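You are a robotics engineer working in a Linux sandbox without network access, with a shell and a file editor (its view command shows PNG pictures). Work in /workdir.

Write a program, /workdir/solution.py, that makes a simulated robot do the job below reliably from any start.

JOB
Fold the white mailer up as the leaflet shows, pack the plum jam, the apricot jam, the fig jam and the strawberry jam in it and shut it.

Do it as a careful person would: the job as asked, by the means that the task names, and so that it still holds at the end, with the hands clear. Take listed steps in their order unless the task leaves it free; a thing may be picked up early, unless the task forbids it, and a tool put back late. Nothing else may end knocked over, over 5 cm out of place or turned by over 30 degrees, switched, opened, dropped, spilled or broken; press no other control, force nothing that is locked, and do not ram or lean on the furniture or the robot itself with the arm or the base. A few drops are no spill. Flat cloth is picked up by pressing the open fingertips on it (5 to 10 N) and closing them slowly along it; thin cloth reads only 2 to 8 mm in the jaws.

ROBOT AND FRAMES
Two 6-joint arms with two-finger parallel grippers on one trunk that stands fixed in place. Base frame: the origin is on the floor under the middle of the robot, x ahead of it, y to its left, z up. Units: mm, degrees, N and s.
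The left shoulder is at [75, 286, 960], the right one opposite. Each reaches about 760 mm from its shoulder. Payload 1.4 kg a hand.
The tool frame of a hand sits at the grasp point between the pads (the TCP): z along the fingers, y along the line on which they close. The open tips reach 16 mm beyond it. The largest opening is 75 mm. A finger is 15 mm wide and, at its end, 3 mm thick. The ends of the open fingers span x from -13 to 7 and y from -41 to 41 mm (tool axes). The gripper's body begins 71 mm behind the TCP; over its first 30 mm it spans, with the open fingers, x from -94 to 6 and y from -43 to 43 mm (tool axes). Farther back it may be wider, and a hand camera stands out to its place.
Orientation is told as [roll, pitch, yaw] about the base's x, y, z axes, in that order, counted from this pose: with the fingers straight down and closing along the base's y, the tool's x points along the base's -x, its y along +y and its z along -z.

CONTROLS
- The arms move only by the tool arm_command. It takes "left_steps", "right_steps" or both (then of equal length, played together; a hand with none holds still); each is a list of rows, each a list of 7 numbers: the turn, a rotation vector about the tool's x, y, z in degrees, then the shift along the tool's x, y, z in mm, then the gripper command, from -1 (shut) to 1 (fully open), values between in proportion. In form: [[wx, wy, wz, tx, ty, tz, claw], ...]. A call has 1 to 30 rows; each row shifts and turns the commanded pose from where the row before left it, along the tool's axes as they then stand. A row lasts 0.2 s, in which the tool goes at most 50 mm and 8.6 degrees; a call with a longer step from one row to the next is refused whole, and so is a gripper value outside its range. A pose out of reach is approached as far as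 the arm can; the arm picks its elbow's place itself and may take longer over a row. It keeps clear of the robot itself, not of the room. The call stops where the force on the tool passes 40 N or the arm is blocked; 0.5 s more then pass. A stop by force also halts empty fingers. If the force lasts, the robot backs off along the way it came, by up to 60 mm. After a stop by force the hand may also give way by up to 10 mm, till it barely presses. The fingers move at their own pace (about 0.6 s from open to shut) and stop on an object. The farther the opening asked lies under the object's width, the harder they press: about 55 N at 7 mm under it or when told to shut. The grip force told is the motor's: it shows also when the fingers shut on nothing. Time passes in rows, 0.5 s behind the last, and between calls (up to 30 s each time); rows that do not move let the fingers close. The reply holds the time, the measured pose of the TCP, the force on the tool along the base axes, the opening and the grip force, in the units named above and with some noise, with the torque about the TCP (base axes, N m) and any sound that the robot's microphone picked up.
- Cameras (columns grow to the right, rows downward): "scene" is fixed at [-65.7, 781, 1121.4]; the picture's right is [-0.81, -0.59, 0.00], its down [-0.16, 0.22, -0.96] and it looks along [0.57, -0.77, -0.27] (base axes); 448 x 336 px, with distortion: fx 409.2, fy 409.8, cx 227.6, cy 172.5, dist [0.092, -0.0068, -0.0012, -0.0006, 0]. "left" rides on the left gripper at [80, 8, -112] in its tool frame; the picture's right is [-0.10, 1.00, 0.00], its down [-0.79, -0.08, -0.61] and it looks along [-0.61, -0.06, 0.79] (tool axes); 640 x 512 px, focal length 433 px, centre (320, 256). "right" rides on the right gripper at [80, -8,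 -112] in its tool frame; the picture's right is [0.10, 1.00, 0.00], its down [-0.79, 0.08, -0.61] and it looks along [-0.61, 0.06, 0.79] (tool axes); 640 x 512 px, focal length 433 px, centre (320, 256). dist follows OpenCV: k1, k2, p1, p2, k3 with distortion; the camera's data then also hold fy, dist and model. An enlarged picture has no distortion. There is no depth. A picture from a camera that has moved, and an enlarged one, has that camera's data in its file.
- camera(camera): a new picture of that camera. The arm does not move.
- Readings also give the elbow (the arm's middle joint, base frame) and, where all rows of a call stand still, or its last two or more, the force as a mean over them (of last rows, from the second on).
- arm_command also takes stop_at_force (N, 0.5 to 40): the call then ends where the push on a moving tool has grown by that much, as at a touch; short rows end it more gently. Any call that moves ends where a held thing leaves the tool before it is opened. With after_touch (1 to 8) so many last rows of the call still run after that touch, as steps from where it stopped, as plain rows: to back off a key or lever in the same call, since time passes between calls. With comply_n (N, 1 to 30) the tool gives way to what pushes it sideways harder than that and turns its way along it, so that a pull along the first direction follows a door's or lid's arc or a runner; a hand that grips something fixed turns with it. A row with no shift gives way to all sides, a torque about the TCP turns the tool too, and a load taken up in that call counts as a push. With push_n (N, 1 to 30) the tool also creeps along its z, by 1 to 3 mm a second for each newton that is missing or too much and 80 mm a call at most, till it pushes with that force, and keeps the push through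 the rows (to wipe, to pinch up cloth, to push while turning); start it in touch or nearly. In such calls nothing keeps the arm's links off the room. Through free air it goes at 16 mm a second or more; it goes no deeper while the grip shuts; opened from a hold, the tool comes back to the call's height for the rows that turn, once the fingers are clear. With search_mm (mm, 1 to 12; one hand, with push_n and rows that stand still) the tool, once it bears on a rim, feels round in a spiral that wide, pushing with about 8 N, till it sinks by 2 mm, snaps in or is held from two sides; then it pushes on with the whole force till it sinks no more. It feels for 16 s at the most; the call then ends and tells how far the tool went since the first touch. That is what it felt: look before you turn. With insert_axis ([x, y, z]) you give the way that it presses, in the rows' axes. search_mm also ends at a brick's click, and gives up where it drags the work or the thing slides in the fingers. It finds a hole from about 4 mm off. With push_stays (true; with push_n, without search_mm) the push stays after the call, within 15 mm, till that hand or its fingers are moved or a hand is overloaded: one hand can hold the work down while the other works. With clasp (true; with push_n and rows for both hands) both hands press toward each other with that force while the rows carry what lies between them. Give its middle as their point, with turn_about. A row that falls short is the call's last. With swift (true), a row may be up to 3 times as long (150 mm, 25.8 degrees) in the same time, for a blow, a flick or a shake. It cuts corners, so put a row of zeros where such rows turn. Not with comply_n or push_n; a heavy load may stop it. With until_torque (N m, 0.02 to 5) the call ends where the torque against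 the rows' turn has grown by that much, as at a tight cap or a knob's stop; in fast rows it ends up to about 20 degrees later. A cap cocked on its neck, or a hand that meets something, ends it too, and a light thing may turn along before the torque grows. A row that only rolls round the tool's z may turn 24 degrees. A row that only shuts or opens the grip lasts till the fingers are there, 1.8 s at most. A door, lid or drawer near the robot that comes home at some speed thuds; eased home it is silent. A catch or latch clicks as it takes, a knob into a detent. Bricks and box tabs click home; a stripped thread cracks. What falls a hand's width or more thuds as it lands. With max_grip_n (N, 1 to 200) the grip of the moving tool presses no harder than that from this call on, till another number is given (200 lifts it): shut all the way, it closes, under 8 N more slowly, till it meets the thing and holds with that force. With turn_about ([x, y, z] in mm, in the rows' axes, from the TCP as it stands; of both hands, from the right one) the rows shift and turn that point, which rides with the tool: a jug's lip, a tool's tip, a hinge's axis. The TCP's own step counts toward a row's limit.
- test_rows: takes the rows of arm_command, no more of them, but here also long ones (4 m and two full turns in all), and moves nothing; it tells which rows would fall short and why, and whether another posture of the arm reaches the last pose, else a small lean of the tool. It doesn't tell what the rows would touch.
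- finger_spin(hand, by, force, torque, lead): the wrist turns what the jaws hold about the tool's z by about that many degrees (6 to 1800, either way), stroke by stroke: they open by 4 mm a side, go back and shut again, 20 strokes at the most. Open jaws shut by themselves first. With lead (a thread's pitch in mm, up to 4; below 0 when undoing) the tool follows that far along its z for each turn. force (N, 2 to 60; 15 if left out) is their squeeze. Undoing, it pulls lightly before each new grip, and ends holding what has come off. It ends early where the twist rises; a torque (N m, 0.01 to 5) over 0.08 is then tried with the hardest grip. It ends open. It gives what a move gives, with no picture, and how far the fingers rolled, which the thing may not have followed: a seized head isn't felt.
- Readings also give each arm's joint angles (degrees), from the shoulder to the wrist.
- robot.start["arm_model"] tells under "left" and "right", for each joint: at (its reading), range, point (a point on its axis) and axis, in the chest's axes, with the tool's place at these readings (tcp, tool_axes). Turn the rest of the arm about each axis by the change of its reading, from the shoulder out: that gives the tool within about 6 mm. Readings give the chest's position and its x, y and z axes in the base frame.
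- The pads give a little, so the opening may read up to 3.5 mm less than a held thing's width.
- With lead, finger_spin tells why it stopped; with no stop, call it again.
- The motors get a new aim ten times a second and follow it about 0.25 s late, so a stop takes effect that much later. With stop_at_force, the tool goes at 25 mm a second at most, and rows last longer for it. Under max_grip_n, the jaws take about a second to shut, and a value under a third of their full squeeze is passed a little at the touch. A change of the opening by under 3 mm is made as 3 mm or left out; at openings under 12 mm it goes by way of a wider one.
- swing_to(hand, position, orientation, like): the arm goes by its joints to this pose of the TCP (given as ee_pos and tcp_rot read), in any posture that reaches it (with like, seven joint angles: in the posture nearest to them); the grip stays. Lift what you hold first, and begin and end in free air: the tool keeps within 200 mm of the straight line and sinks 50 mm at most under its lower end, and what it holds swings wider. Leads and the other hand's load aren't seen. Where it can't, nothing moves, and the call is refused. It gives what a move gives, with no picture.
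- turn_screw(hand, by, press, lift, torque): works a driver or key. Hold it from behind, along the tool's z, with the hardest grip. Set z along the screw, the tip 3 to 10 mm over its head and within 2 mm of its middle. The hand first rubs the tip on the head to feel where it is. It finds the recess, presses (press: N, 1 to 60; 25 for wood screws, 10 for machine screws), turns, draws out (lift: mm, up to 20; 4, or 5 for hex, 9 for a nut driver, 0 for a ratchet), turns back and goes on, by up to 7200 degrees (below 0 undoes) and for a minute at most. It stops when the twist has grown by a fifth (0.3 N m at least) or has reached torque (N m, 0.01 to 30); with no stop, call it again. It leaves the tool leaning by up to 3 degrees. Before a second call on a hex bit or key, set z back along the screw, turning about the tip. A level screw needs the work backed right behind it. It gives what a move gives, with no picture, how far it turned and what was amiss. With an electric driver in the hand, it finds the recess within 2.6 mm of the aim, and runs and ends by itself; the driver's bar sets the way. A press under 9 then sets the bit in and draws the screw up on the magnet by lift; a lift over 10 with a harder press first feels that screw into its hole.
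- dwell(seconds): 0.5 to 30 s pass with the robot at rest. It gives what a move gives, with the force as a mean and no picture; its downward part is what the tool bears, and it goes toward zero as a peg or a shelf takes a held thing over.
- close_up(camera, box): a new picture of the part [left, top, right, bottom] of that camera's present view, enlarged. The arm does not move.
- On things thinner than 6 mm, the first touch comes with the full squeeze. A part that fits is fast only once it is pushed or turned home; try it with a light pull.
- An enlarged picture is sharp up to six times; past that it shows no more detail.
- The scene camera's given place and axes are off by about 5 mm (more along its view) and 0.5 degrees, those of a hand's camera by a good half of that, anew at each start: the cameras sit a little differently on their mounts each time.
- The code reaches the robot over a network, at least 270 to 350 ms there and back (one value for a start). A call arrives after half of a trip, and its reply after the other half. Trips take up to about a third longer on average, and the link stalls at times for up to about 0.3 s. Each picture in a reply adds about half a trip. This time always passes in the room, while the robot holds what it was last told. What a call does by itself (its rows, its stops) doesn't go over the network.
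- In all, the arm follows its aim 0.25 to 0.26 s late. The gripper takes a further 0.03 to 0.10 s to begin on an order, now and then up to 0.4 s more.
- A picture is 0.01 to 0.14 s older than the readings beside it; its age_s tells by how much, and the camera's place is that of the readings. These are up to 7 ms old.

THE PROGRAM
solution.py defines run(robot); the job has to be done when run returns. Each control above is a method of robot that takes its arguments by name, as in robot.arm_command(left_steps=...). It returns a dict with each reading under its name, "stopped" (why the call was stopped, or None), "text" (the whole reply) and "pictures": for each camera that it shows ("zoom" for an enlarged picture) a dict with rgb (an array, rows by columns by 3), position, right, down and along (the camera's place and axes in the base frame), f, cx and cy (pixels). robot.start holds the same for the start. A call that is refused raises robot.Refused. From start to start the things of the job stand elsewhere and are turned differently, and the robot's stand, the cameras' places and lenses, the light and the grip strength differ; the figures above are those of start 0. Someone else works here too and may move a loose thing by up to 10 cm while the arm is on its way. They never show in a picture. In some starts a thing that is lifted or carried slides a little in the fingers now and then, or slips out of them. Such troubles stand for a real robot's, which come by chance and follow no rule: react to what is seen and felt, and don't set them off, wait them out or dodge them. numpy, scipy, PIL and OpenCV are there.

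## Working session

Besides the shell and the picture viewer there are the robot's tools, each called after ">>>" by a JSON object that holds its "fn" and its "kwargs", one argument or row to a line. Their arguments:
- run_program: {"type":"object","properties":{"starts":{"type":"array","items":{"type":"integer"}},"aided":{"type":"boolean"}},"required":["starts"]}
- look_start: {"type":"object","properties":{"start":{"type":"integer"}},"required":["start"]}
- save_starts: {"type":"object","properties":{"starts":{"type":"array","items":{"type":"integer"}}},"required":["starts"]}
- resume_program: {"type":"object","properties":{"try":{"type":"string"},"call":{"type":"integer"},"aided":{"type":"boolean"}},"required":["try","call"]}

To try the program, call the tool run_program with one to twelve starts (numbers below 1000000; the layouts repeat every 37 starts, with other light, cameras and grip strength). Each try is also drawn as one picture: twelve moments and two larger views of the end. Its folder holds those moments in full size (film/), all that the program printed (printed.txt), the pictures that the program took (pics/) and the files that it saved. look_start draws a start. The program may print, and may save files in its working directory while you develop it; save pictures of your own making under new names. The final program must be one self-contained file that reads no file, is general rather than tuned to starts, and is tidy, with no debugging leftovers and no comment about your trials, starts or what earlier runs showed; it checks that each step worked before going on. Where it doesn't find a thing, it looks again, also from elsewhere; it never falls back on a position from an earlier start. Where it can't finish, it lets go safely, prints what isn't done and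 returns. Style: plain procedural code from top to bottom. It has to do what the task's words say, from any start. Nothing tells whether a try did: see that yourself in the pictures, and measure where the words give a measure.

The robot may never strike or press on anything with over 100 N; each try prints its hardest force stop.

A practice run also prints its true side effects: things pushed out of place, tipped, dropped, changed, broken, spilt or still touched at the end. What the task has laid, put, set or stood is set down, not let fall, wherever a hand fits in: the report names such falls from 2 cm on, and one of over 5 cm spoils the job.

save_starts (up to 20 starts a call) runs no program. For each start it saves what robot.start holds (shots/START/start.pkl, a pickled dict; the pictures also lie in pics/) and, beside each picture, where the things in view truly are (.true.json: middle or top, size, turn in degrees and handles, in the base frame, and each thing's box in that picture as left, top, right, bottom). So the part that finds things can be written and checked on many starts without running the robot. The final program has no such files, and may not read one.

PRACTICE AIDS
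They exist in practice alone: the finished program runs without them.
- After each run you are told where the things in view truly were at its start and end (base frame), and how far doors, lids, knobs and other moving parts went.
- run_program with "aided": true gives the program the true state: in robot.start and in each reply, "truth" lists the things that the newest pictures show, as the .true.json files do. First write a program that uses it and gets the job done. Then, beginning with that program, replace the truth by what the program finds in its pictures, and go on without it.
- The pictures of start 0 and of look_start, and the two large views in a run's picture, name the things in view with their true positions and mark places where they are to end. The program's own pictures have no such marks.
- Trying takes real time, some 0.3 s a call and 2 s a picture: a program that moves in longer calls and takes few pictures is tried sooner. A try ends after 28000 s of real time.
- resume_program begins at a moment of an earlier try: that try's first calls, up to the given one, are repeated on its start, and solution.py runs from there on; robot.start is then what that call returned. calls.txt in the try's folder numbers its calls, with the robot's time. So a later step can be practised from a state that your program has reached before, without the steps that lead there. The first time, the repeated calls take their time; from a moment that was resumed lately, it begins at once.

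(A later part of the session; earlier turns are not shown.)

```bash
cd /workdir && cat src/d_move.py src/e_find.py
```

```text
# ---------------------------------------------------------------- moving

def aim(pose, grip, force=(0, 0, 0), off=(0, 0, TIP), shut=False):
    """A way point: the true pose, the opening, and the force to give there at a point of the tool.

    With shut the jaws are told to close all the way, and the opening is the one that they should stop at.
    """
    return SimpleNamespace(p=np.asarray(pose[0], float), R=pose[1], grip=grip, force=np.asarray(force, float),
                           off=np.asarray(off, float), shut=shut)


def at(point, axes, grip=0.0, finger=0, force=(0, 0, 0), shut=False):
    """A way point told in the mailer's frame: where the fingertips are, or the inner edge of one of them."""
    A = box_frame(S.x)[1]
    R = A @ axes
    off = [0, finger * (grip / 2 + 0.7), TIP]
    return aim((world(point) - R @ off, R), grip, A @ np.asarray(force, float), off, shut)


def on(panel, angles, point, axes, grip, force=(0, 0, 0), shut=False):
    """A way point that rides with a panel when the creases stand at these angles; told as for the flat blank."""
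    R, t = panel_frames({**folds(S.x), **angles})[panel]
    return at(t + R @ np.asarray(point, float), R @ axes, grip, 0, force, shut)


def shifted(point, shift):
    return aim((point.p + shift, point.R), point.grip, shut=point.shut)


def take_reading(reply):
    """Keeps a reply, and follows the way that each joint last moved and what that does to its play."""
    S.reading = reply
    S.clicked |= 'click' in reply['text']
    for hand in SIDE:
        q = read_joints(hand)
        kept = np.ones(len(S.x))
        kept[ARM[hand][PLAY]] = np.exp(-np.abs(q - S.joints[hand]) / 30)
        S.x = S.x * kept
        S.P = S.P * np.outer(kept, kept) + np.diag((1 - kept ** 2) * PLAY_SPREAD ** 2)
        S.way[hand] = np.clip(S.way[hand] + (q - S.joints[hand]) / 0.4, -1, 1)
        S.joints[hand] = q


def felt(hand):
    return np.linalg.norm(S.reading[hand + '_contact_force'])


def squeeze(hand):
    return S.reading[hand + '_finger_force']


def forget_aim(hand):
    """After a stop the commanded pose is no longer known, and is reckoned from the readings."""
    q = read_joints(hand)
    p, _, points, axes = chain(hand, q)
    load = torques(points, axes, p, S.reading[hand + '_contact_force']) + axes @ S.reading[hand + '_ft_torque']
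    S.command[hand], S.reckoned[hand] = chain(hand, q - MOTOR_GIVE * load)[:2], True
    S.aim[hand] = aim(true_pose(hand), S.aim[hand].grip, shut=S.aim[hand].shut)


def claw(point):
    return -1.0 if point.shut else float(np.clip(point.grip / 37.5 - 1, -1, 1))


def rows_through(hand, points):
    """Rows for arm_command, with the arm's errors and its give under each point's force allowed for."""
    rows, way, last = [], S.way[hand], joints_for(hand, S.aim[hand].p, S.aim[hand].R)[0]
    for point in points:
        q = joints_for(hand, point.p, point.R)[0]
        way, last = np.clip(way + (q - last) / 0.4, -1, 1), q
        give = np.degrees(torques(*chain(hand, q)[2:], point.p + point.R @ point.off, point.force) / JOINT_STIFFNESS)
        p, R = chain(hand, q - joint_error(S.x, hand, gravity(hand, q), way) + give + FRICTION_LAG * way)[:2]
        p0, R0 = S.command[hand]
        turn, shift = rot_vector(R0.T @ R), p - p0
        count = int(max(np.linalg.norm(turn) / 8.5, np.linalg.norm(shift) / 49)) + 1
        for k in range(count):
            rows.append([*(turn / count).tolist(), *((R0 @ rot(turn * k / count)).T @ shift / count).tolist(), claw(point)])
        S.command[hand], S.aim[hand] = (p, R), point
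    return rows


def between(last, points, step):
    """The way points with straight steps of at most this length filled in."""
    out = []
    for point in points:
        turn = rot_vector(last.R.T @ point.R)
        count = int(max(np.linalg.norm(point.p - last.p) / step, np.linalg.norm(turn) / min(7, step / 2),
                        np.linalg.norm(point.force - last.force) / 3)) + 1
        for share in np.arange(1, count + 1) / count:
            p, grip, force, off = (a + (b - a) * share for a, b in (
                (last.p, point.p), (last.grip, point.grip), (last.force, point.force), (last.off, point.off)))
            out.append(aim((p, last.R @ rot(turn * share)), grip, force, off, point.shut))
        last = point
    return out


def send(rows, grip_limit=None):
    """Runs these rows of each hand."""
    limit = {'max_grip_n': grip_limit} if grip_limit else {}
    take_reading(S.robot.arm_command(**{hand + '_steps': own for hand, own in rows.items()}, **limit))
    for hand in SIDE:
        if S.reading['stopped'] or f'{hand} hand out of reach' in S.reading['text']:
            forget_aim(hand)


def drive(ways, step=30.0, rest=1, grip_limit=None):
    """Takes one hand or both through their way points, with some rows of rest at the end.

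    A hand that holds the mailer down takes up its push again after a stop. Card that comes out of the jaws is no
    reason to give up, as long as no jar is being carried.
    """
    ways = {hand: between(S.aim[hand], points, step) for hand, points in ways.items()}
    if min(margin(hand, point.p, point.R) for hand, points in ways.items() for point in points) < -1:
        raise Upset('a way point is out of reach')
    count = max(map(len, ways.values())) + rest
    ways = {hand: points + points[-1:] * (count - len(points)) for hand, points in ways.items()}
    done = 0
    while done < count:
        for hand, point in S.holding.items():
            if hand not in ways and S.aim[hand] is not point:
                send({hand: rows_through(hand, [point])})
        rows = {hand: rows_through(hand, points[done:done + 24])[:30] for hand, points in ways.items()}
        length, aims = max(map(len, rows.values())), dict(S.aim)
        send({hand: own + [[0.0] * 6 + own[-1][6:]] * (length - len(own)) for hand, own in rows.items()}, grip_limit)
        row = re.search(r'stopped in row (\d+).*left the tool', S.reading['text'])
        if row and not S.carrying:
            done += max(int(row[1]) - 1, 1)
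        elif S.reading['stopped'] or any(np.linalg.norm(S.aim[hand].p - aims[hand].p) > 20 for hand in ways):
            raise Upset('the arm was stopped')
        else:
            done += 24


def move(hand, points, step=30.0, rest=1, grip_limit=None):
    drive({hand: points}, step, rest, grip_limit)


def set_jaws(hand, opening):
    """Moves the jaws alone."""
    last = S.aim[hand]
    S.aim[hand] = aim((last.p, last.R), opening, last.force, last.off)
    send({hand: [[0.0] * 6 + [claw(S.aim[hand])]] * 7}, 200)


# ---------------------------------------------------------------- choosing postures and ways

def card_points(x):
    return on_panels(panel_poses(x), SPOTS[:, 0].astype(int), np.c_[SPOTS[:, 1:], np.zeros(len(SPOTS))])


def bulks(hand, points):
    return np.vstack([bulk(hand, point.p, point.R, point.grip) for point in points])


def to_things(points):
    """How far these points are from the robot's stand, the leaflet beyond the blank, the tray and the jars."""
    height = points[:, 2] - TABLE
    gaps = [np.maximum(points[:, 0] - 130, height - 130), S.far + 0.3 * height - points[:, 0]]
    if S.tray is not None:
        gaps.append(np.maximum(np.abs((points - S.tray[0]) @ S.tray[1])[:, :2].max(axis=1) - 90, height - 12))
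    gaps += [np.maximum(np.linalg.norm(points[:, :2] - jar, axis=1) - 28, height - 56) for jar in S.jars]
    return np.min(gaps, axis=0)


def room(hand, point, card, other=None, first=FINGERS):
    """The room that the hand has at a way point. The fingers may touch the card unless first is 0.

    Where the hand presses down, how far that is from the table's edge counts as room too.
    """
    balls = bulk(hand, point.p, point.R, point.grip)
    places, gaps = balls[:, :3], to_things(balls[:, :3])
    gaps[first:] = np.min([gaps[first:], places[first:, 2] - TABLE - 2, cdist(places[first:], card).min(axis=1)], axis=0)
    if other is not None:
        gaps = np.minimum(gaps, (cdist(places, other[:, :3]) - other[:, 3]).min(axis=1) - 32)
    pressing = [point.p[0] + point.R[0] @ [point.off[0], s * point.grip / 2, point.off[2]] - S.edge for s in (1, -1) if point.force[2] < -10]
    return min([np.min(gaps - balls[:, 3]), *pressing])


def easiest(hand, point, options, keys, other=None, further=lambda P: []):
    """Plans a stroke: of the (cost, option) pairs it takes the one whose key way points are best reached and have room.

    point(option, ...) makes the stroke's way points; keys and further list some, given that function with the option
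    filled in. At the further ones the card will have moved. A score of 14 is the best; under 0 the stroke may well fail.
    """
    card, best = card_points(S.x), (-15.0, 0, options[0][1])
    for cost, option in sorted(options, key=lambda pair: pair[0]):
        if 14 - cost <= best[0]:
            break
        P, reach, tight = partial(point, option), 14, 0
        checks = [(key, card) for key in keys(P)] + [(key, [[0, 0, 0]]) for key in further(P)]
        for key, _ in checks:
            spare = margin(hand, key.p, key.R)
            reach = min(reach, spare - 3 * max(4 - spare, 0))
            if reach - cost <= best[0]:
                break
        for key, obstacle in checks:
            if reach + tight - cost <= best[0]:
                break
            tight = min(tight, room(hand, key, obstacle, other) - 8)
        if reach + tight - cost > best[0]:
            best = (reach + tight - cost, cost, option)
    P = partial(point, best[2])
    return SimpleNamespace(hand=hand, score=best[0] + 0.6 * best[1], option=best[2], point=P, bulk=bulks(hand, keys(P) + further(P)))


def other_hand(hand):
    return bulks(OTHER[hand], [S.aim[OTHER[hand]]])


def swing(hand, start, end):
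    """Way points that turn the joints evenly from one way point to another."""
    first, last = joints_for(hand, start.p, start.R)[0], joints_for(hand, end.p, end.R)[0]
    count = int(np.abs(last - first).max() / 5) + 1
    return [aim(chain(hand, q)[:2], end.grip, shut=end.shut) for q in np.linspace(first, last, count + 1)[1:-1]] + [end]


def go(hand, point, rest=1):
    """Goes through free air to a way point, by as high a way as it takes to keep clear."""
    start, card, other, ways = S.aim[hand], card_points(S.x), other_hand(hand), []
    need = min(20, *(room(hand, end, card, other, 0) - 2 for end in (start, point)))
    for lift in (0, 40, 80, 130):
        ends = [shifted(end, UP * min(lift, max(TABLE + 90 + lift - end.p[2], 0))) for end in (start, point)]
        if lift == 0 or all(margin(hand, end.p, end.R) >= min(margin(hand, low.p, low.R), 3) for end, low in zip(ends, (start, point))):
            way = [ends[0], *swing(hand, *ends), point] if lift else swing(hand, start, point)
            ways.append((min(room(hand, step, card, other, 0) for step in way), way))
            if ways[-1][0] >= need:
                break
    move(hand, max(ways, key=lambda pair: pair[0])[1], rest=rest)
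    if S.reckoned[hand]:
        p, R = S.command[hand]
        like = np.insert(joints_for(hand, p, R)[0], 2, 0)
        try:
            take_reading(S.robot.swing_to(hand=hand, position=p.tolist(), orientation=roll_pitch_yaw(R).tolist(), like=like.tolist()))
            S.reckoned[hand] = False
        except S.robot.Refused:
            pass


def park(hand):
    s = SIDE[hand]
    point = aim((np.array([290, 470 * s, 980]), tool_axes(10 * s)), 75)
    if np.linalg.norm(S.aim[hand].p - point.p) > 30:
        go(hand, point)


def withdraw(hand):
    """Lets go of whatever the hand is at, and draws it back along its fingers and up."""
    S.holding.pop(hand, None)
    for _ in range(3):
        last = S.aim[hand] = aim(true_pose(hand), gap(hand))
        if last.p[2] > TABLE + 165:
            return
        eased = aim((last.p + 2 * UP, last.R), min(last.grip + 16, 75))
        back = shifted(eased, 35 * UP - 35 * last.R[:, 2])
        high = shifted(back, UP * max(TABLE + 170 - back.p[2], 0))
        try:
            return move(hand, [eased] * 4 + [point for point in (back, high) if margin(hand, point.p, point.R) > 0], 12, 1, 200)
        except Upset:
            pass


# ---------------------------------------------------------------- finding things

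JAR_TOP = TABLE + 52
LID_RADIUS = 18.8
LIKELY = [(420, 200), (420, 320), (400, 70), (520, 200), (320, 200)]
SURVEY = [(0, 0, 15, 310), (70, 0, 20, 290), (-70, 0, 20, 290), (0, 0, 35, 290), (60, 80, 25, 290), (-60, -80, 25, 290), (0, 0, 0, 330)]


def vantage(hand, target, yaw, toward, lean, distance):
    """The way point from which the camera sees the target just beyond the fingertips, or nearly; angles count from outward."""
    azimuth = outward(hand, target)
    R = tool_axes(azimuth + yaw, azimuth + toward, lean)
    for nearer in range(0, 160, 20):
        p = target - nearer * heading(azimuth) - R @ (np.array([80, 0, -111]) + distance * np.array([-0.44, 0, 0.9]))
        if margin(hand, p, R) > 4 and room(hand, aim((p, R), 75), card_points(S.x), other_hand(hand), 0) > 15:
            return aim((p, R), 75)
    return None


def views_of(hand, target, postures):
    """Takes a picture of the target from each of these postures that can be had."""
    for posture in postures:
        point = vantage(hand, target, *posture)
        if point is not None:
            go(hand, point, rest=2)
            yield look(hand)


def follow(view):
    """Fits a view near the estimate, or farther off in case the mailer has been moved."""
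    return best_fit(view, [(S.x[BOX], 20, 6), (S.x[BOX], 60, 12), (S.x[BOX], 135, 30)])


def see(view):
    """Follows the mailer in a view after it has been handled."""
    doubt(BOX, (4, 4, 1.5))
    for name, k in FOLD.items():
        if abs(fold(name)) > 10 and name not in S.locked:
            S.P[k, k] = max(S.P[k, k], 2.5 ** 2)
    return follow(view)


def survey(hand, names=()):
    """Looks from above, and then from elsewhere, till the mailer and the angles of these creases have been seen."""
    if OTHER[hand] not in S.holding:
        park(OTHER[hand])
    for view in views_of(hand, world([40, 0, 20]), SURVEY):
        if see(view) and all(spread(name) < 5 for name in names):
            return
    raise Upset('the mailer cannot be made out')


def check(hand, angles):
    """Sees what a stroke has made of these creases, which should now be near these angles."""
    for name, angle in angles.items():
        expect(FOLD[name], angle, 30)
    if not see(look(hand)) or any(spread(name) > 5 for name in angles):
        survey(hand, angles)


def approach(hand, start):
    """Goes to where a stroke starts, and makes sure from there that the mailer is where it was planned for."""
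    if OTHER[hand] not in S.holding:
        park(OTHER[hand])
    planned = start()
    go(hand, planned, rest=2)
    if not see(look(hand)):
        survey(hand)
        go(hand, start())
    if np.linalg.norm(start().p - planned.p) > 25:
        raise Upset('the mailer has been moved')


def locate(targets):
    """Looks for the mailer at these places, whichever way it may lie, and takes the way that two views bear out best."""
    park('right')
    for target in targets:
        views = list(views_of('left', np.array([*target, TABLE]), [(0, 0, 5, 370), (70, 0, 15, 350)]))
        x, P, found = S.x, S.P, [(60, S.x, S.P)]
        for azimuth in range(0, 360 * bool(views), 40):
            S.x, S.P = x.copy(), P.copy()
            expect(BOX, (*target, azimuth), (200, 200, 90))
            if fit_view(views[0], 170, 20) > 0.5 and all(fit_view(view, 40, 8) > 0.5 for view in views[1:]):
                found.append((sum(support(S.x, view) for view in views), S.x, S.P))
        _, S.x, S.P = max(found, key=lambda fit: fit[0])
        if S.x is not x:
            S.x[BOX[2]] = wrapped(S.x[BOX[2]])
            return
    raise Unfinished('the mailer was not found')


def calibrate(hand):
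    """Learns the arm's errors by looking at the flat blank in several postures."""
    middle = world([20, 0, 0])
    middle[0] = np.clip(middle[0], 380, 450)
    if hand == 'left':
        postures = [(80, 0, 15, 240), (60, 90, 25, 240), (0, -90, 25, 240), (-80, 0, 10, 260), (-70, -90, 20, 220), (0, 90, 25, 220),
                    (0, 180, 10, 240), (0, 0, 25, 240)]
    else:
        middle[1] = min(middle[1] - 50, 200)
        postures = [(0, 0, 20, 300), (-90, 0, 30, 240), (-90, 0, 42, 220), (-50, 20, 35, 240), (50, -20, 35, 240), (90, 0, 38, 240)]
    park(OTHER[hand])
    views = [view for view in views_of(hand, middle, postures) if follow(view)]
    if len(views) < 3:
        raise Unfinished(f'the {hand} camera does not show the blank')
    fit_fingertips(views)


def table_edge_in(view):
    """The x of the farthest line across the bare table at which the colour changes for good, or 0 if there is none."""
    xs = np.arange(120.0, S.x[BOX[0]] - 40, 2)
    x, y = np.meshgrid(xs, np.arange(-500.0, 700, 4))
    grid = np.dstack([x, y, np.full_like(x, TABLE)])
    bare = cdist(grid.reshape(-1, 3), card_points(S.x)[::3]).min(axis=1).reshape(x.shape) > 16
    pixels = project(view, camera_pose(S.x, view), grid)
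    tones, seen = sample(view.tones, pixels) / [0.35, 0.2], bare & (sample(view.clear, pixels) > 0.99)
    steps = [np.abs(np.roll(tones, k, axis=1) - np.roll(tones, -k, axis=1)).max(axis=2) for k in (2, 4)]
    seen = np.roll(seen, 4, axis=1) & np.roll(seen, -4, axis=1)
    shares = np.sum(np.clip(np.min(steps, axis=0), 0, 1) * seen, axis=0) / np.maximum(seen.sum(axis=0), 35)
    return xs[4:-4][shares[4:-4] > 0.85].max(initial=0)


def find_table_edge():
    """The x of the table's near edge, looked for on both sides of the blank."""
    edges = []
    for hand, s in SIDE.items():
        park(OTHER[hand])
        for x, yaw in ((230, 90), (310, 70)):
            target = np.array([x, S.x[BOX[1]] + 150 if s > 0 else -130, TABLE])
            edges += map(table_edge_in, views_of(hand, target, [(s * yaw, 0, 5, 320)]))
    return max(edges, default=0) or card_points(S.x)[:, 0].min() + 30


def lid_scores(view, grid):
    """For a millimetre grid in the plane of the jars' lids, how much each place looks like the middle of an even, yellow disc."""
    pixels = project(view, camera_pose(S.x, view), grid)
    colours = cv2.GaussianBlur(np.log(sample(view.rgb.astype(np.float32), pixels) + 12), (0, 0), 0.8)
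    seen = sample(view.clear, pixels) > 0.99
    dy, dx = np.gradient(colours, axis=(0, 1))
    slope = np.mean((dx + 1j * dy) ** 2, axis=2)
    edge, yellow = np.abs(slope) / (np.abs(slope) + 0.025 ** 2), colours @ [-0.7, 1, -0.3]
    spokes = np.arange(-30, 31) + 1j * np.arange(-30, 31)[:, None]
    rim, disc, around = np.exp(-(np.abs(spokes) - LID_RADIUS) ** 2), np.abs(spokes) < 16, np.abs(np.abs(spokes) - 26) < 3

    def total(image, weights):
        return cv2.filter2D(np.float32(image * seen), -1, np.float32(weights), borderType=cv2.BORDER_CONSTANT)

    def mean(image, weights):
        return total(image, weights) / np.maximum(total(1, weights), 0.1 * weights.sum())

    roundness = sum(total(edge * wave(k * np.angle(slope)), rim * wave(2 * k * np.angle(spokes)))
                    for k in (1, 2, 3) for wave in (np.cos, np.sin)) / (3 * rim.sum())
    return roundness - 0.3 * mean(edge, disc) + np.clip(mean(yellow, disc) - mean(yellow, around), 0, 0.1)


def lids_in(view, middle, half, least=0.26):
    """The middles of the jars' lids that a view shows within so far of a place, the clearest first."""
    steps = np.arange(-half - 50.0, half + 51)
    grid = np.stack(np.broadcast_arrays(middle[0] + steps, middle[1] + steps[:, None], JAR_TOP), axis=2)
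    scores, lids = lid_scores(view, grid), []
    while scores.max() > least:
        lids.append(grid[np.unravel_index(scores.argmax(), scores.shape)][:2])
        scores[np.linalg.norm(grid[..., :2] - lids[-1], axis=2) < 36] = 0
    return [lid for lid in lids if np.abs(lid - middle[:2]).max() <= half]


def in_mailer(lid):
    origin, A = box_frame(S.x)
    return np.all(np.abs((lid - origin[:2]) @ A[:2, :2]) < [55, 80])


def find_jars(count):
    """Looks over the right half of the table till it has seen this many jars standing outside the mailer."""
    park('left')
    S.jars = []
    for posture in ((0, 0, 0, 300), (50, 0, 15, 300), (-50, 0, 15, 300)):
        for place in ((500, -200), (450, -320), (500, -70), (600, -200), (420, 20)):
            for view in views_of('right', np.array([*place, JAR_TOP]), [posture]):
                for lid in lids_in(view, place, 270):
                    if not in_mailer(lid) and all(np.linalg.norm(lid - jar) > 40 for jar in S.jars):
                        S.jars.append(lid)
                if len(S.jars) >= count:
                    return
    raise Unfinished(f'only {len(S.jars)} of {count} jars were found')


def tray_under(jars):
    """The middle and the axes of the square tray on which the four jars stand."""
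    sides = [complex(*(a - b)) for a, b in product(jars, jars) if 60 < np.linalg.norm(a - b) < 100]
    return np.array([*np.mean(jars, axis=0), TABLE]), rot(np.angle(sum(side ** 4 for side in sides), deg=True) / 4 * UP)
```

```bash
cd /workdir && cat src/f_place.py src/h_pack.py
```

```text
# ---------------------------------------------------------------- trying again, and putting the mailer where a stroke can be done

# The flaps that can be raised from flat: a point on the crease, the way that the flap lies from there, and its depth.
FLAPS = {('wing', 1): ((186, 76.7), 90, 51.8), ('wing', -1): ((186, -76.7), -90, 51.8), 'tuck': ((231, 0), 0, 56),
         'front': ((-57.5, 0), 180, 62.5), ('inner', 1): ((0, 158), 90, 58), ('inner', -1): ((0, -158), -90, 58)}
WINGS = [('wing', 1), ('wing', -1)]


def clear_hands():
    for hand in sorted(SIDE, key=lambda hand: hand in S.holding):
        withdraw(hand)


def recover():
    """After an upset: lets go, and sees how things stand."""
    doubt(BOX, (10, 10, 4))
    for hand in SIDE:
        try:
            clear_hands()
            return survey(hand, [name for name in CREASES if spread(name) > 20])
        except Upset:
            pass
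    locate([S.x[BOX[:2]], *LIKELY])


def until(done, stroke, what, tries=4):
    """Repeats a stroke, which is told the number of the try, till its work is seen to be done."""
    for attempt in range(tries):
        if done():
            return
        try:
            stroke(attempt)
        except Upset:
            recover()
    if not done():
        raise Unfinished(what)


def moved_with(points, place):
    """Where points that ride with the mailer come to when it is put at this place: x, y and azimuth."""
    return (points - box_frame(S.x)[0]) @ rot((place[2] - S.x[BOX[2]]) * UP).T + [*place[:2], TABLE]


def leeway(card, place, inset):
    """How far the mailer would be from other things at this place, and from coming within inset of the table's edge."""
    return min(to_things(moved_with(card, place)).min(), place[0] - S.edge - inset + 8)


def route(target):
    """Places for the mailer on its way to the target, bulging out where the straight way is not clear."""
    start, card, routes = S.x[BOX], card_points(S.x), []
    way = np.array([*(target - start)[:2], wrapped(target[2] - start[2])])
    shares = np.linspace(0, 1, int(max(abs(way[2]) / 8, np.linalg.norm(way[:2]) / 30)) + 3)[:, None]
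    for bulge in ((0, 0), (0, 40), (-40, 0), (40, 0), (-40, 50), (40, 50), (0, 90), (-50, 100), (50, 100)):
        places = start + shares * way + sin(180 * shares) * [*bulge, 0]
        routes.append((min(5, *(leeway(card, place, 30) for place in places[1:-1])) - np.hypot(*bulge) / 50, places))
    return max(routes, key=lambda pair: pair[0])[1]


def handles():
    """The flaps that stand firmly enough to drag the mailer by."""
    names = ['front'] if fold('back') > 20 else [*WINGS, 'front', 'tuck']
    return [name for name in names if 55 < fold(name) < 115]


def plan_slide(shift):
    def point(option, z=0, force=0, share=0):
        spot, yaw, lean = option
        azimuth = outward('left', world([*spot, 0])) - S.x[BOX[2]] + yaw
        result = at([*spot, CARD + z], tool_axes(azimuth, azimuth, lean), 70, 0, [0, 0, -force])
        result.p += share * shift
        return result

    options = [(abs(yaw) / 20 + abs(lean - 15) / 8 + np.hypot(spot[0] - 50, spot[1]) / 40, (spot, yaw, lean))
               for spot in product((50, 0, -35), (0, 45, -45)) for yaw in (0, -30, 30) for lean in (5, 15, 25, 35)]
    return easiest('left', point, options, lambda P: [P(0, 14), P(90)], further=lambda P: [P(0, 14, 1), P(90, 0, 1)])


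def slide(target):
    """Presses the open fingertips on the flat blank and slides it toward a place; it follows them most of the way."""
    shift = np.array([*(target - S.x[BOX[:2]]), 0])
    P = plan_slide(shift).point
    approach('left', lambda: P(90))
    move('left', [P(12), P(-1), P(0, 14)], 15, 2)
    way = [P(0, 14, 1), P(4, 0, 1), P(90, 0, 1)]
    S.x[BOX] += 0.7 * shift
    doubt(BOX, (30, 30, 10))
    move('left', way, 10)
    survey('left')


def plan_drag(hand, name, places):
    """Plans a drag through these places, or only through the first ones if the hand cannot follow so far."""
    crease, out, _ = FLAPS[name]

    def point(option, z=0, grip=2, shut=False, place=None):
        flip, slant, _ = option
        result = at([*crease, 22 + z], rot(slant * heading(out)) @ tool_axes(out + 90 * flip), grip, shut=shut)
        if place is not None:
            result.p, result.R = moved_with(result.p, place), rot((place[2] - S.x[BOX[2]]) * UP) @ result.R
        return result

    counts = {max(int(len(places) * share), 2) for share in (1, 0.75, 0.5, 0.3)}
    options = [(20 * (1 - count / len(places)) + abs(slant) / 6, (flip, slant, count))
               for flip in (1, -1) for slant in range(-36, 37, 6) for count in counts]
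    return easiest(hand, point, options, lambda P: [P(0, 44), P(65, 44)],
                   further=lambda P: [P(z, place=place) for place in places[P.args[0][2] - 1:0:-2] for z in (0, 65)])


def drag(target):
    """Drags the mailer by a standing flap toward a place, as far as one grip allows."""
    places = route(target)
    plan = max((plan_drag(hand, name, places) for hand in SIDE for name in handles()),
               key=lambda plan: plan.score + 3 * (plan.hand == 'left'))
    hand, P, places = plan.hand, plan.point, places[1:plan.option[2]]
    approach(hand, lambda: P(65, 44))
    move(hand, [P(0, 44)], 15)
    move(hand, [P(shut=True)], 15, 5, 30)
    if gap(hand) < 1.2:
        raise Upset('the jaws missed the flap')
    doubt(BOX, (30, 30, 10))
    move(hand, [P(2, shut=True, place=place) for place in places], 12, 2)
    S.x[BOX] = places[-1]
    move(hand, [P(), P(0, 40), P(0, 40), P(65, 44)], 15, 2, 200)
    check(hand, {})


def better_place(usual, planner, inset):
    """A place near the usual one at which the planner's strokes score well, or None if the present one will do."""
    x, card = S.x, card_points(S.x)
    usual = np.array([max(usual[0], S.edge + inset), *usual[1:]])

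    def remoteness(place):
        return np.linalg.norm(np.array([*(place - usual)[:2], wrapped(place[2] - usual[2])]) / [45, 55, 18])

    def merit(place):
        S.x = x.copy()
        S.x[BOX] = place
        score = min(planner().score, 11)
        S.x = x
        return score - remoteness(place)

    best, target = merit(x[BOX]) + 2.5 + min(leeway(card, x[BOX], inset), 0), None
    for steps in (product(range(-120, 121, 30), range(-120, 161, 40), range(-60, 61, 15)), product((-15, 0, 15), (-20, 0, 20), (-7, 0, 7))):
        for place in sorted((usual if target is None else target) + np.array(list(steps)), key=remoteness):
            if 11 - remoteness(place) > best and remoteness(place) < max(6 - best / 2, 3) and leeway(card, place, inset) >= 7:
                best, target = max((best, target), (merit(place), place), key=lambda pair: pair[0])
    return target


def placed_for(usual, planner, inset=45):
    """The planner's plan, after the mailer has been dragged to a better place for it if need be."""
    for _ in range(4):
        target = better_place(usual, planner, inset) if handles() else None
        if target is None:
            break
        drag(target)
    plan = planner()
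    if plan.score <= -15:
        raise Upset('a stroke cannot be reached')
    return plan


# ---------------------------------------------------------------- packing

SEATS = [(29, 32), (29, -32), (-22, 32), (-22, -32)]


def jar_point(place, R, grip, shut=False, press=0):
    """A way point with the pads round a jar whose lid is at this place."""
    return aim((np.asarray(place) - 15 * UP - R @ [-3, 0, 8], R), grip, [0, 0, -press], shut=shut)


def seat_point(slant, seat, z, grip=44, shut=True, press=0):
    """The jar over its seat in the mailer; on its way down it keeps off the back wall."""
    u = seat[0] - 12 * (seat[0] > 0 and z > 15)
    return jar_point(world([u, seat[1], CARD + 46 + z]), box_frame(S.x)[1] @ tool_axes(0, 0, slant), grip, shut, press)


def plan_packing():
    seats = easiest('right', seat_point, [(abs(slant - 22) / 4, slant) for slant in range(14, 35, 4)],
                    lambda P: [P(seat, z) for seat in SEATS for z in (0, 80)])
    return SimpleNamespace(score=min(seats.score, plan_lid().score + 5))


def plan_jar(jar, seat):
    def point(option, z, grip, shut=False, press=0):
        azimuth = outward('right', jar) + option[1]
        return jar_point([*jar, JAR_TOP + z], tool_axes(azimuth, azimuth, option[0]), grip, shut, press)

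    options = [(abs(slant - 22) / 4 + abs(yaw) / 15, (slant, yaw)) for slant in range(14, 47, 4) for yaw in (0, -20, 20, -40, 40)]
    return easiest('right', point, options, lambda P: [P(0, 62), P(80, 62)], further=lambda P: [seat_point(P.args[0][0], seat, z) for z in (0, 80)])


def holds_jar():
    return 38 < gap('right') < 50


def set_down(point):
    """Lowers the jar by point(height) till something bears it, and opens the jaws."""
    move('right', [point(14)], 12, 2)
    free = S.reading['right_contact_force'][2]
    for z in (10, 7, 4, 1, -1.5, -4, -6.5):
        move('right', [point(z)], 4, 2)
        if S.reading['right_contact_force'][2] > free + 7:
            break
    S.carrying = False
    move('right', [point(z + 1, 54, False)], 15, 2, 200)
    move('right', [point(14, 54, False), point(75, 54, False)], 15, 2)


def pack_jar(_):
    """Takes the farthest jar and stands it on the next free seat, the back row first."""
    if len(S.jars) + S.packed < 4:
        find_jars(4 - S.packed)
    if not S.packed:
        placed_for(PACKING_PLACE, plan_packing, 105)
    S.jars.sort(key=lambda jar: np.linalg.norm(jar - [60, -300]))
    jar, seat = S.jars.pop().copy(), SEATS[S.packed]
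    plan = plan_jar(jar, seat)
    P, over_seat = plan.point, partial(seat_point, plan.option[0], seat)
    park('left')
    go('right', P(60, 75), rest=2)
    lids = lids_in(look('right'), jar, 30, 0.18)
    if not lids:
        raise Upset('the jar is no longer there')
    jar[:] = lids[0]
    move('right', [P(45, 62), P(0, 62)], 15, 1, 200)
    move('right', [P(0, 44, True)], 15, 3, 35)
    if not holds_jar():
        raise Upset('the jaws missed the jar')
    S.carrying = True
    try:
        move('right', [P(80, 44, True)], 15, 0)
        approach('right', lambda: over_seat(80))
        if not holds_jar():
            raise Upset('the jar has slipped out')
        move('right', [over_seat(70), over_seat(16)], 12, 0)
        set_down(over_seat)
    except Upset:
        if S.carrying and holds_jar():
            move('right', [shifted(S.aim['right'], UP * max(P(80, 44).p[2] - S.aim['right'].p[2], 0))], 15)
            go('right', P(80, 44, True))
            set_down(lambda z, grip=44, shut=True: P(z, grip, shut))
        raise
    finally:
        S.carrying = False
    if not lids_in(look('right'), world([*seat, 0]), 22):
        raise Upset('the jar does not stand on its seat')
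    S.packed += 1


def pack():
    until(lambda: S.packed == 4, pack_jar, 'not all the jars are in the mailer', 10)


# ---------------------------------------------------------------- shutting

# Points of the frame that is printed on the outside of the lid, each with the way across its line.
FRAME = np.array([(220, v, -CARD / 2, 1, 0, 0) for v in range(-55, 56, 3)]
                 + [(u, 66 * s, -CARD / 2, 0, 1, 0) for u in range(170, 211, 4) for s in (1, -1)])

LID_POSTURES = [(abs(slant) / 5 + abs(v) / 20, (flip, slant, v)) for flip in (1, -1) for slant in range(-40, 41, 8) for v in (-20, 0, 20)]
# How the tuck flap is pinched in and lowered behind the front wall: the lid's angle, where it is touched, and the tuck's crease.
TUCKING = [(120, 72, 70), (121, 70, 90), (123, 68, 110), (126, 66, 128), (130, 66, 138), (140, 66, 135), (150, 66, 126), (158, 66, 117)]


def lid_point(option, angle, radius, tilt=0, force=0, out=0, ahead=0, grip=75, tuck=None):
    """A way point with one fingertip on the lid, which stands at this angle to the level; 180 is shut.

    With tuck, the other fingertip is on the tuck flap and holds its crease at that angle.
    """
    flip, slant, v = option

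    def along(direction):
        return np.array([cos(direction), 0, sin(direction)])

    hinge = np.array([57.5, v, 64.5])
    tip = hinge + radius * along(angle) + (1.4 + out) * along(angle - 90) + ahead * along(270 - tilt)
    if tuck is not None:
        span = hinge + 110.5 * along(angle) + np.interp(tuck, [70, 130], [44, 35]) * along(angle + tuck) + 1.4 * along(angle + tuck - 90) - tip
        tilt, grip = np.degrees(np.arctan2(span[2], -span[0])), min(np.linalg.norm(span), 75)
    return at(tip, rot([0, tilt, 0]) @ rot([slant, 0, 0]) @ tool_axes(90 * flip), grip, -flip, force * along(angle + 90))


def plan_lid():
    start = min(90 + fold('lid'), 50)
    return easiest('left', lid_point, LID_POSTURES, lambda P: [P(start, 122, 40, ahead=-60), P(start, 122, 40, ahead=24), P(180, 95, out=115)],
                   further=lambda P: [P(50, 112, 40, ahead=24), P(90, 92, 27), P(120, 74, tuck=52), P(158, 66, tuck=117), P(180, 95, -8)])


def frame_support(x, view):
    """How well the frame that is printed on the lid shows where this state has it."""
    steps = np.arange(-4.0, 4.1, 0.5)
    points = (FRAME[:, None, :3] + steps[:, None] * FRAME[:, None, 3:]).reshape(-1, 3)
    pixels = project(view, camera_pose(x, view), on_panels(panel_poses(x), np.full(len(points), family('lid')[0]), points))
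    bright = sample(view.tones[..., 0], pixels).reshape(len(FRAME), -1)
    line = np.clip((np.minimum(bright[:, :-8], bright[:, 8:]) - bright[:, 4:-4]) / 0.1, 0, 1) * (1 - 0.25 * np.abs(steps[4:-4]))
    return np.sum((line.max(axis=1) - 0.2) * sample(view.clear, pixels).reshape(len(FRAME), -1).min(axis=1))


def check_lid():
    """Sees how far the lid is shut. That takes several views, as a lid that is shut shows few edges of its own.

    Between the views the lid counts as standing, so that the hand keeps clear of it.
    """
    angles, scores = np.r_[-80.0:70:3, 70:94], []
    expect(FOLD['lid'], 25, 50)
    for view in views_of('left', world([0, 0, 40]), [(*posture[:3], posture[3] + 30) for posture in SURVEY]):
        expect(FOLD['lid'], 88, 40)
        if see(view):
            states = [np.where(np.arange(len(S.x)) == FOLD['lid'], angle, S.x) for angle in angles]
            scores.append([support(x, view) + 4 * frame_support(x, view) for x in states])
        if len(scores) == 3:
            return expect(FOLD['lid'], angles[np.argmax(np.sum(scores, axis=0))], 2)
        expect(FOLD['lid'], 25, 50)
    raise Upset('the lid cannot be made out')


def reopen_lid():
    """Pushes a half-open lid back by the edge of its tuck flap, which gives both creases their spring again."""
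    def point(option, u, z):
        flip, slant, v = option
        return at([u, v, z], rot([0, 30, 0]) @ rot([slant, 0, 0]) @ tool_axes(90 * flip))

    P = easiest('left', point, LID_POSTURES, lambda P: [P(-105, 170), P(-105, 118)], further=lambda P: [P(55, 118), P(-40, 175)]).point
    approach('left', lambda: P(-105, 170))
    doubt([FOLD['lid'], FOLD['tuck']], 35)
    move('left', [P(-105, 118), P(55, 118), P(55, 118), P(-60, 118), P(-75, 175)], 12, 2)
    for name, angle in (('lid', 10), ('tuck', 75)):
        expect(FOLD[name], angle, 20)
    survey('left', ['lid'])


def shut_lid(_):
    """Hooks the lid, swings it over, guides the tuck flap in behind the front wall and presses the lid home."""
    if 22 < fold('lid') < 70:
        reopen_lid()
    P, start = plan_lid().point, 90 + fold('lid')
    if start < 50:
        approach('left', lambda: P(start, 122, 40, 0, ahead=-60))
        move('left', [P(start, 124, 40, 0, ahead=24), P(start, 112, 40, 0, ahead=24)], 15)
        move('left', [P(angle, 112, 40, ahead=24) for angle in np.linspace(start, 50, 5)], 12)
    else:
        approach('left', lambda: P(start, 92, np.interp(start, [60, 90, 125, 160], [38, 27, 27, -8]), 0, 12, -80))
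    doubt(FOLD['lid'], 50)
    if start < 160:
        first = np.clip(start + 2, 120, 140)
        swung = [P(angle, 93, tilt) for angle, tilt in ((60, 38), (75, 32), (90, 27), (105, 26), (116, 32)) if angle > start - 15]
        move('left', swung + [P(first, 74, tuck=52)], 11)
        tucking = [P(max(angle, first), radius, tuck=tuck) for angle, radius, tuck in TUCKING]
        move('left', tucking[:5], 6, 3)
        move('left', tucking[5:], 6, 2)
        move('left', [P(163, 70, -17, 3, grip=51), P(167, 77, -10, 4, grip=61)], 6, 0)
    move('left', [P(170, 85, -8, 4), P(175, 92, -8, 6)], 8, 2)
    move('left', [P(181, 95, -8, 12)], 8, 3)
    move('left', [P(180, 95, -8, 0, 10), P(180, 95, -8, 0, 70), P(180, 95, 0, 0, 115)], 12, 2)
    check_lid()


def shut():
    until(lambda: fold('lid') > 88.5, shut_lid, 'the lid does not stay shut')


# ---------------------------------------------------------------- the job

def begin(robot):
    S.robot, S.reading = robot, robot.start
    begin_estimate()
    S.joints, S.way = {hand: read_joints(hand) for hand in SIDE}, {hand: np.zeros(6) for hand in SIDE}
    S.aim = {hand: aim(true_pose(hand), 75) for hand in SIDE}
    S.command, S.reckoned, S.holding, S.locked, S.pressed = {}, {}, {}, set(), set()
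    S.edge, S.far, S.tray, S.jars = 140, 2000, None, []
    S.packed, S.carrying, S.clicked = 0, False, False
    for hand in SIDE:
        forget_aim(hand)


def find_things(_):
    """Finds the blank, the table's edge and the jars, and learns the errors of the arms on the way."""
    locate(LIKELY)
    for hand in SIDE:
        calibrate(hand)
    S.edge = find_table_edge()
    S.far = max(card_points(S.x)[:, 0].max() + 25, S.edge + 445)
    find_jars(4)
    S.tray = tray_under(S.jars)


def look_round():
    until(lambda: S.tray is not None, find_things, 'the arms cannot look round', 3)


def run(robot):
    begin(robot)
    steps = [(look_round, 'finding the things'), (fold_up, 'folding the mailer up'), (pack, 'packing the jars'), (shut, 'shutting the lid')]
    try:
        while steps:
            steps[0][0]()
            steps.pop(0)
    except (Upset, Unfinished, robot.Refused) as trouble:
        print(f'Stopped because {trouble}. Not done: ' + ', '.join(what for _, what in steps) + '.')
    clear_hands()
```

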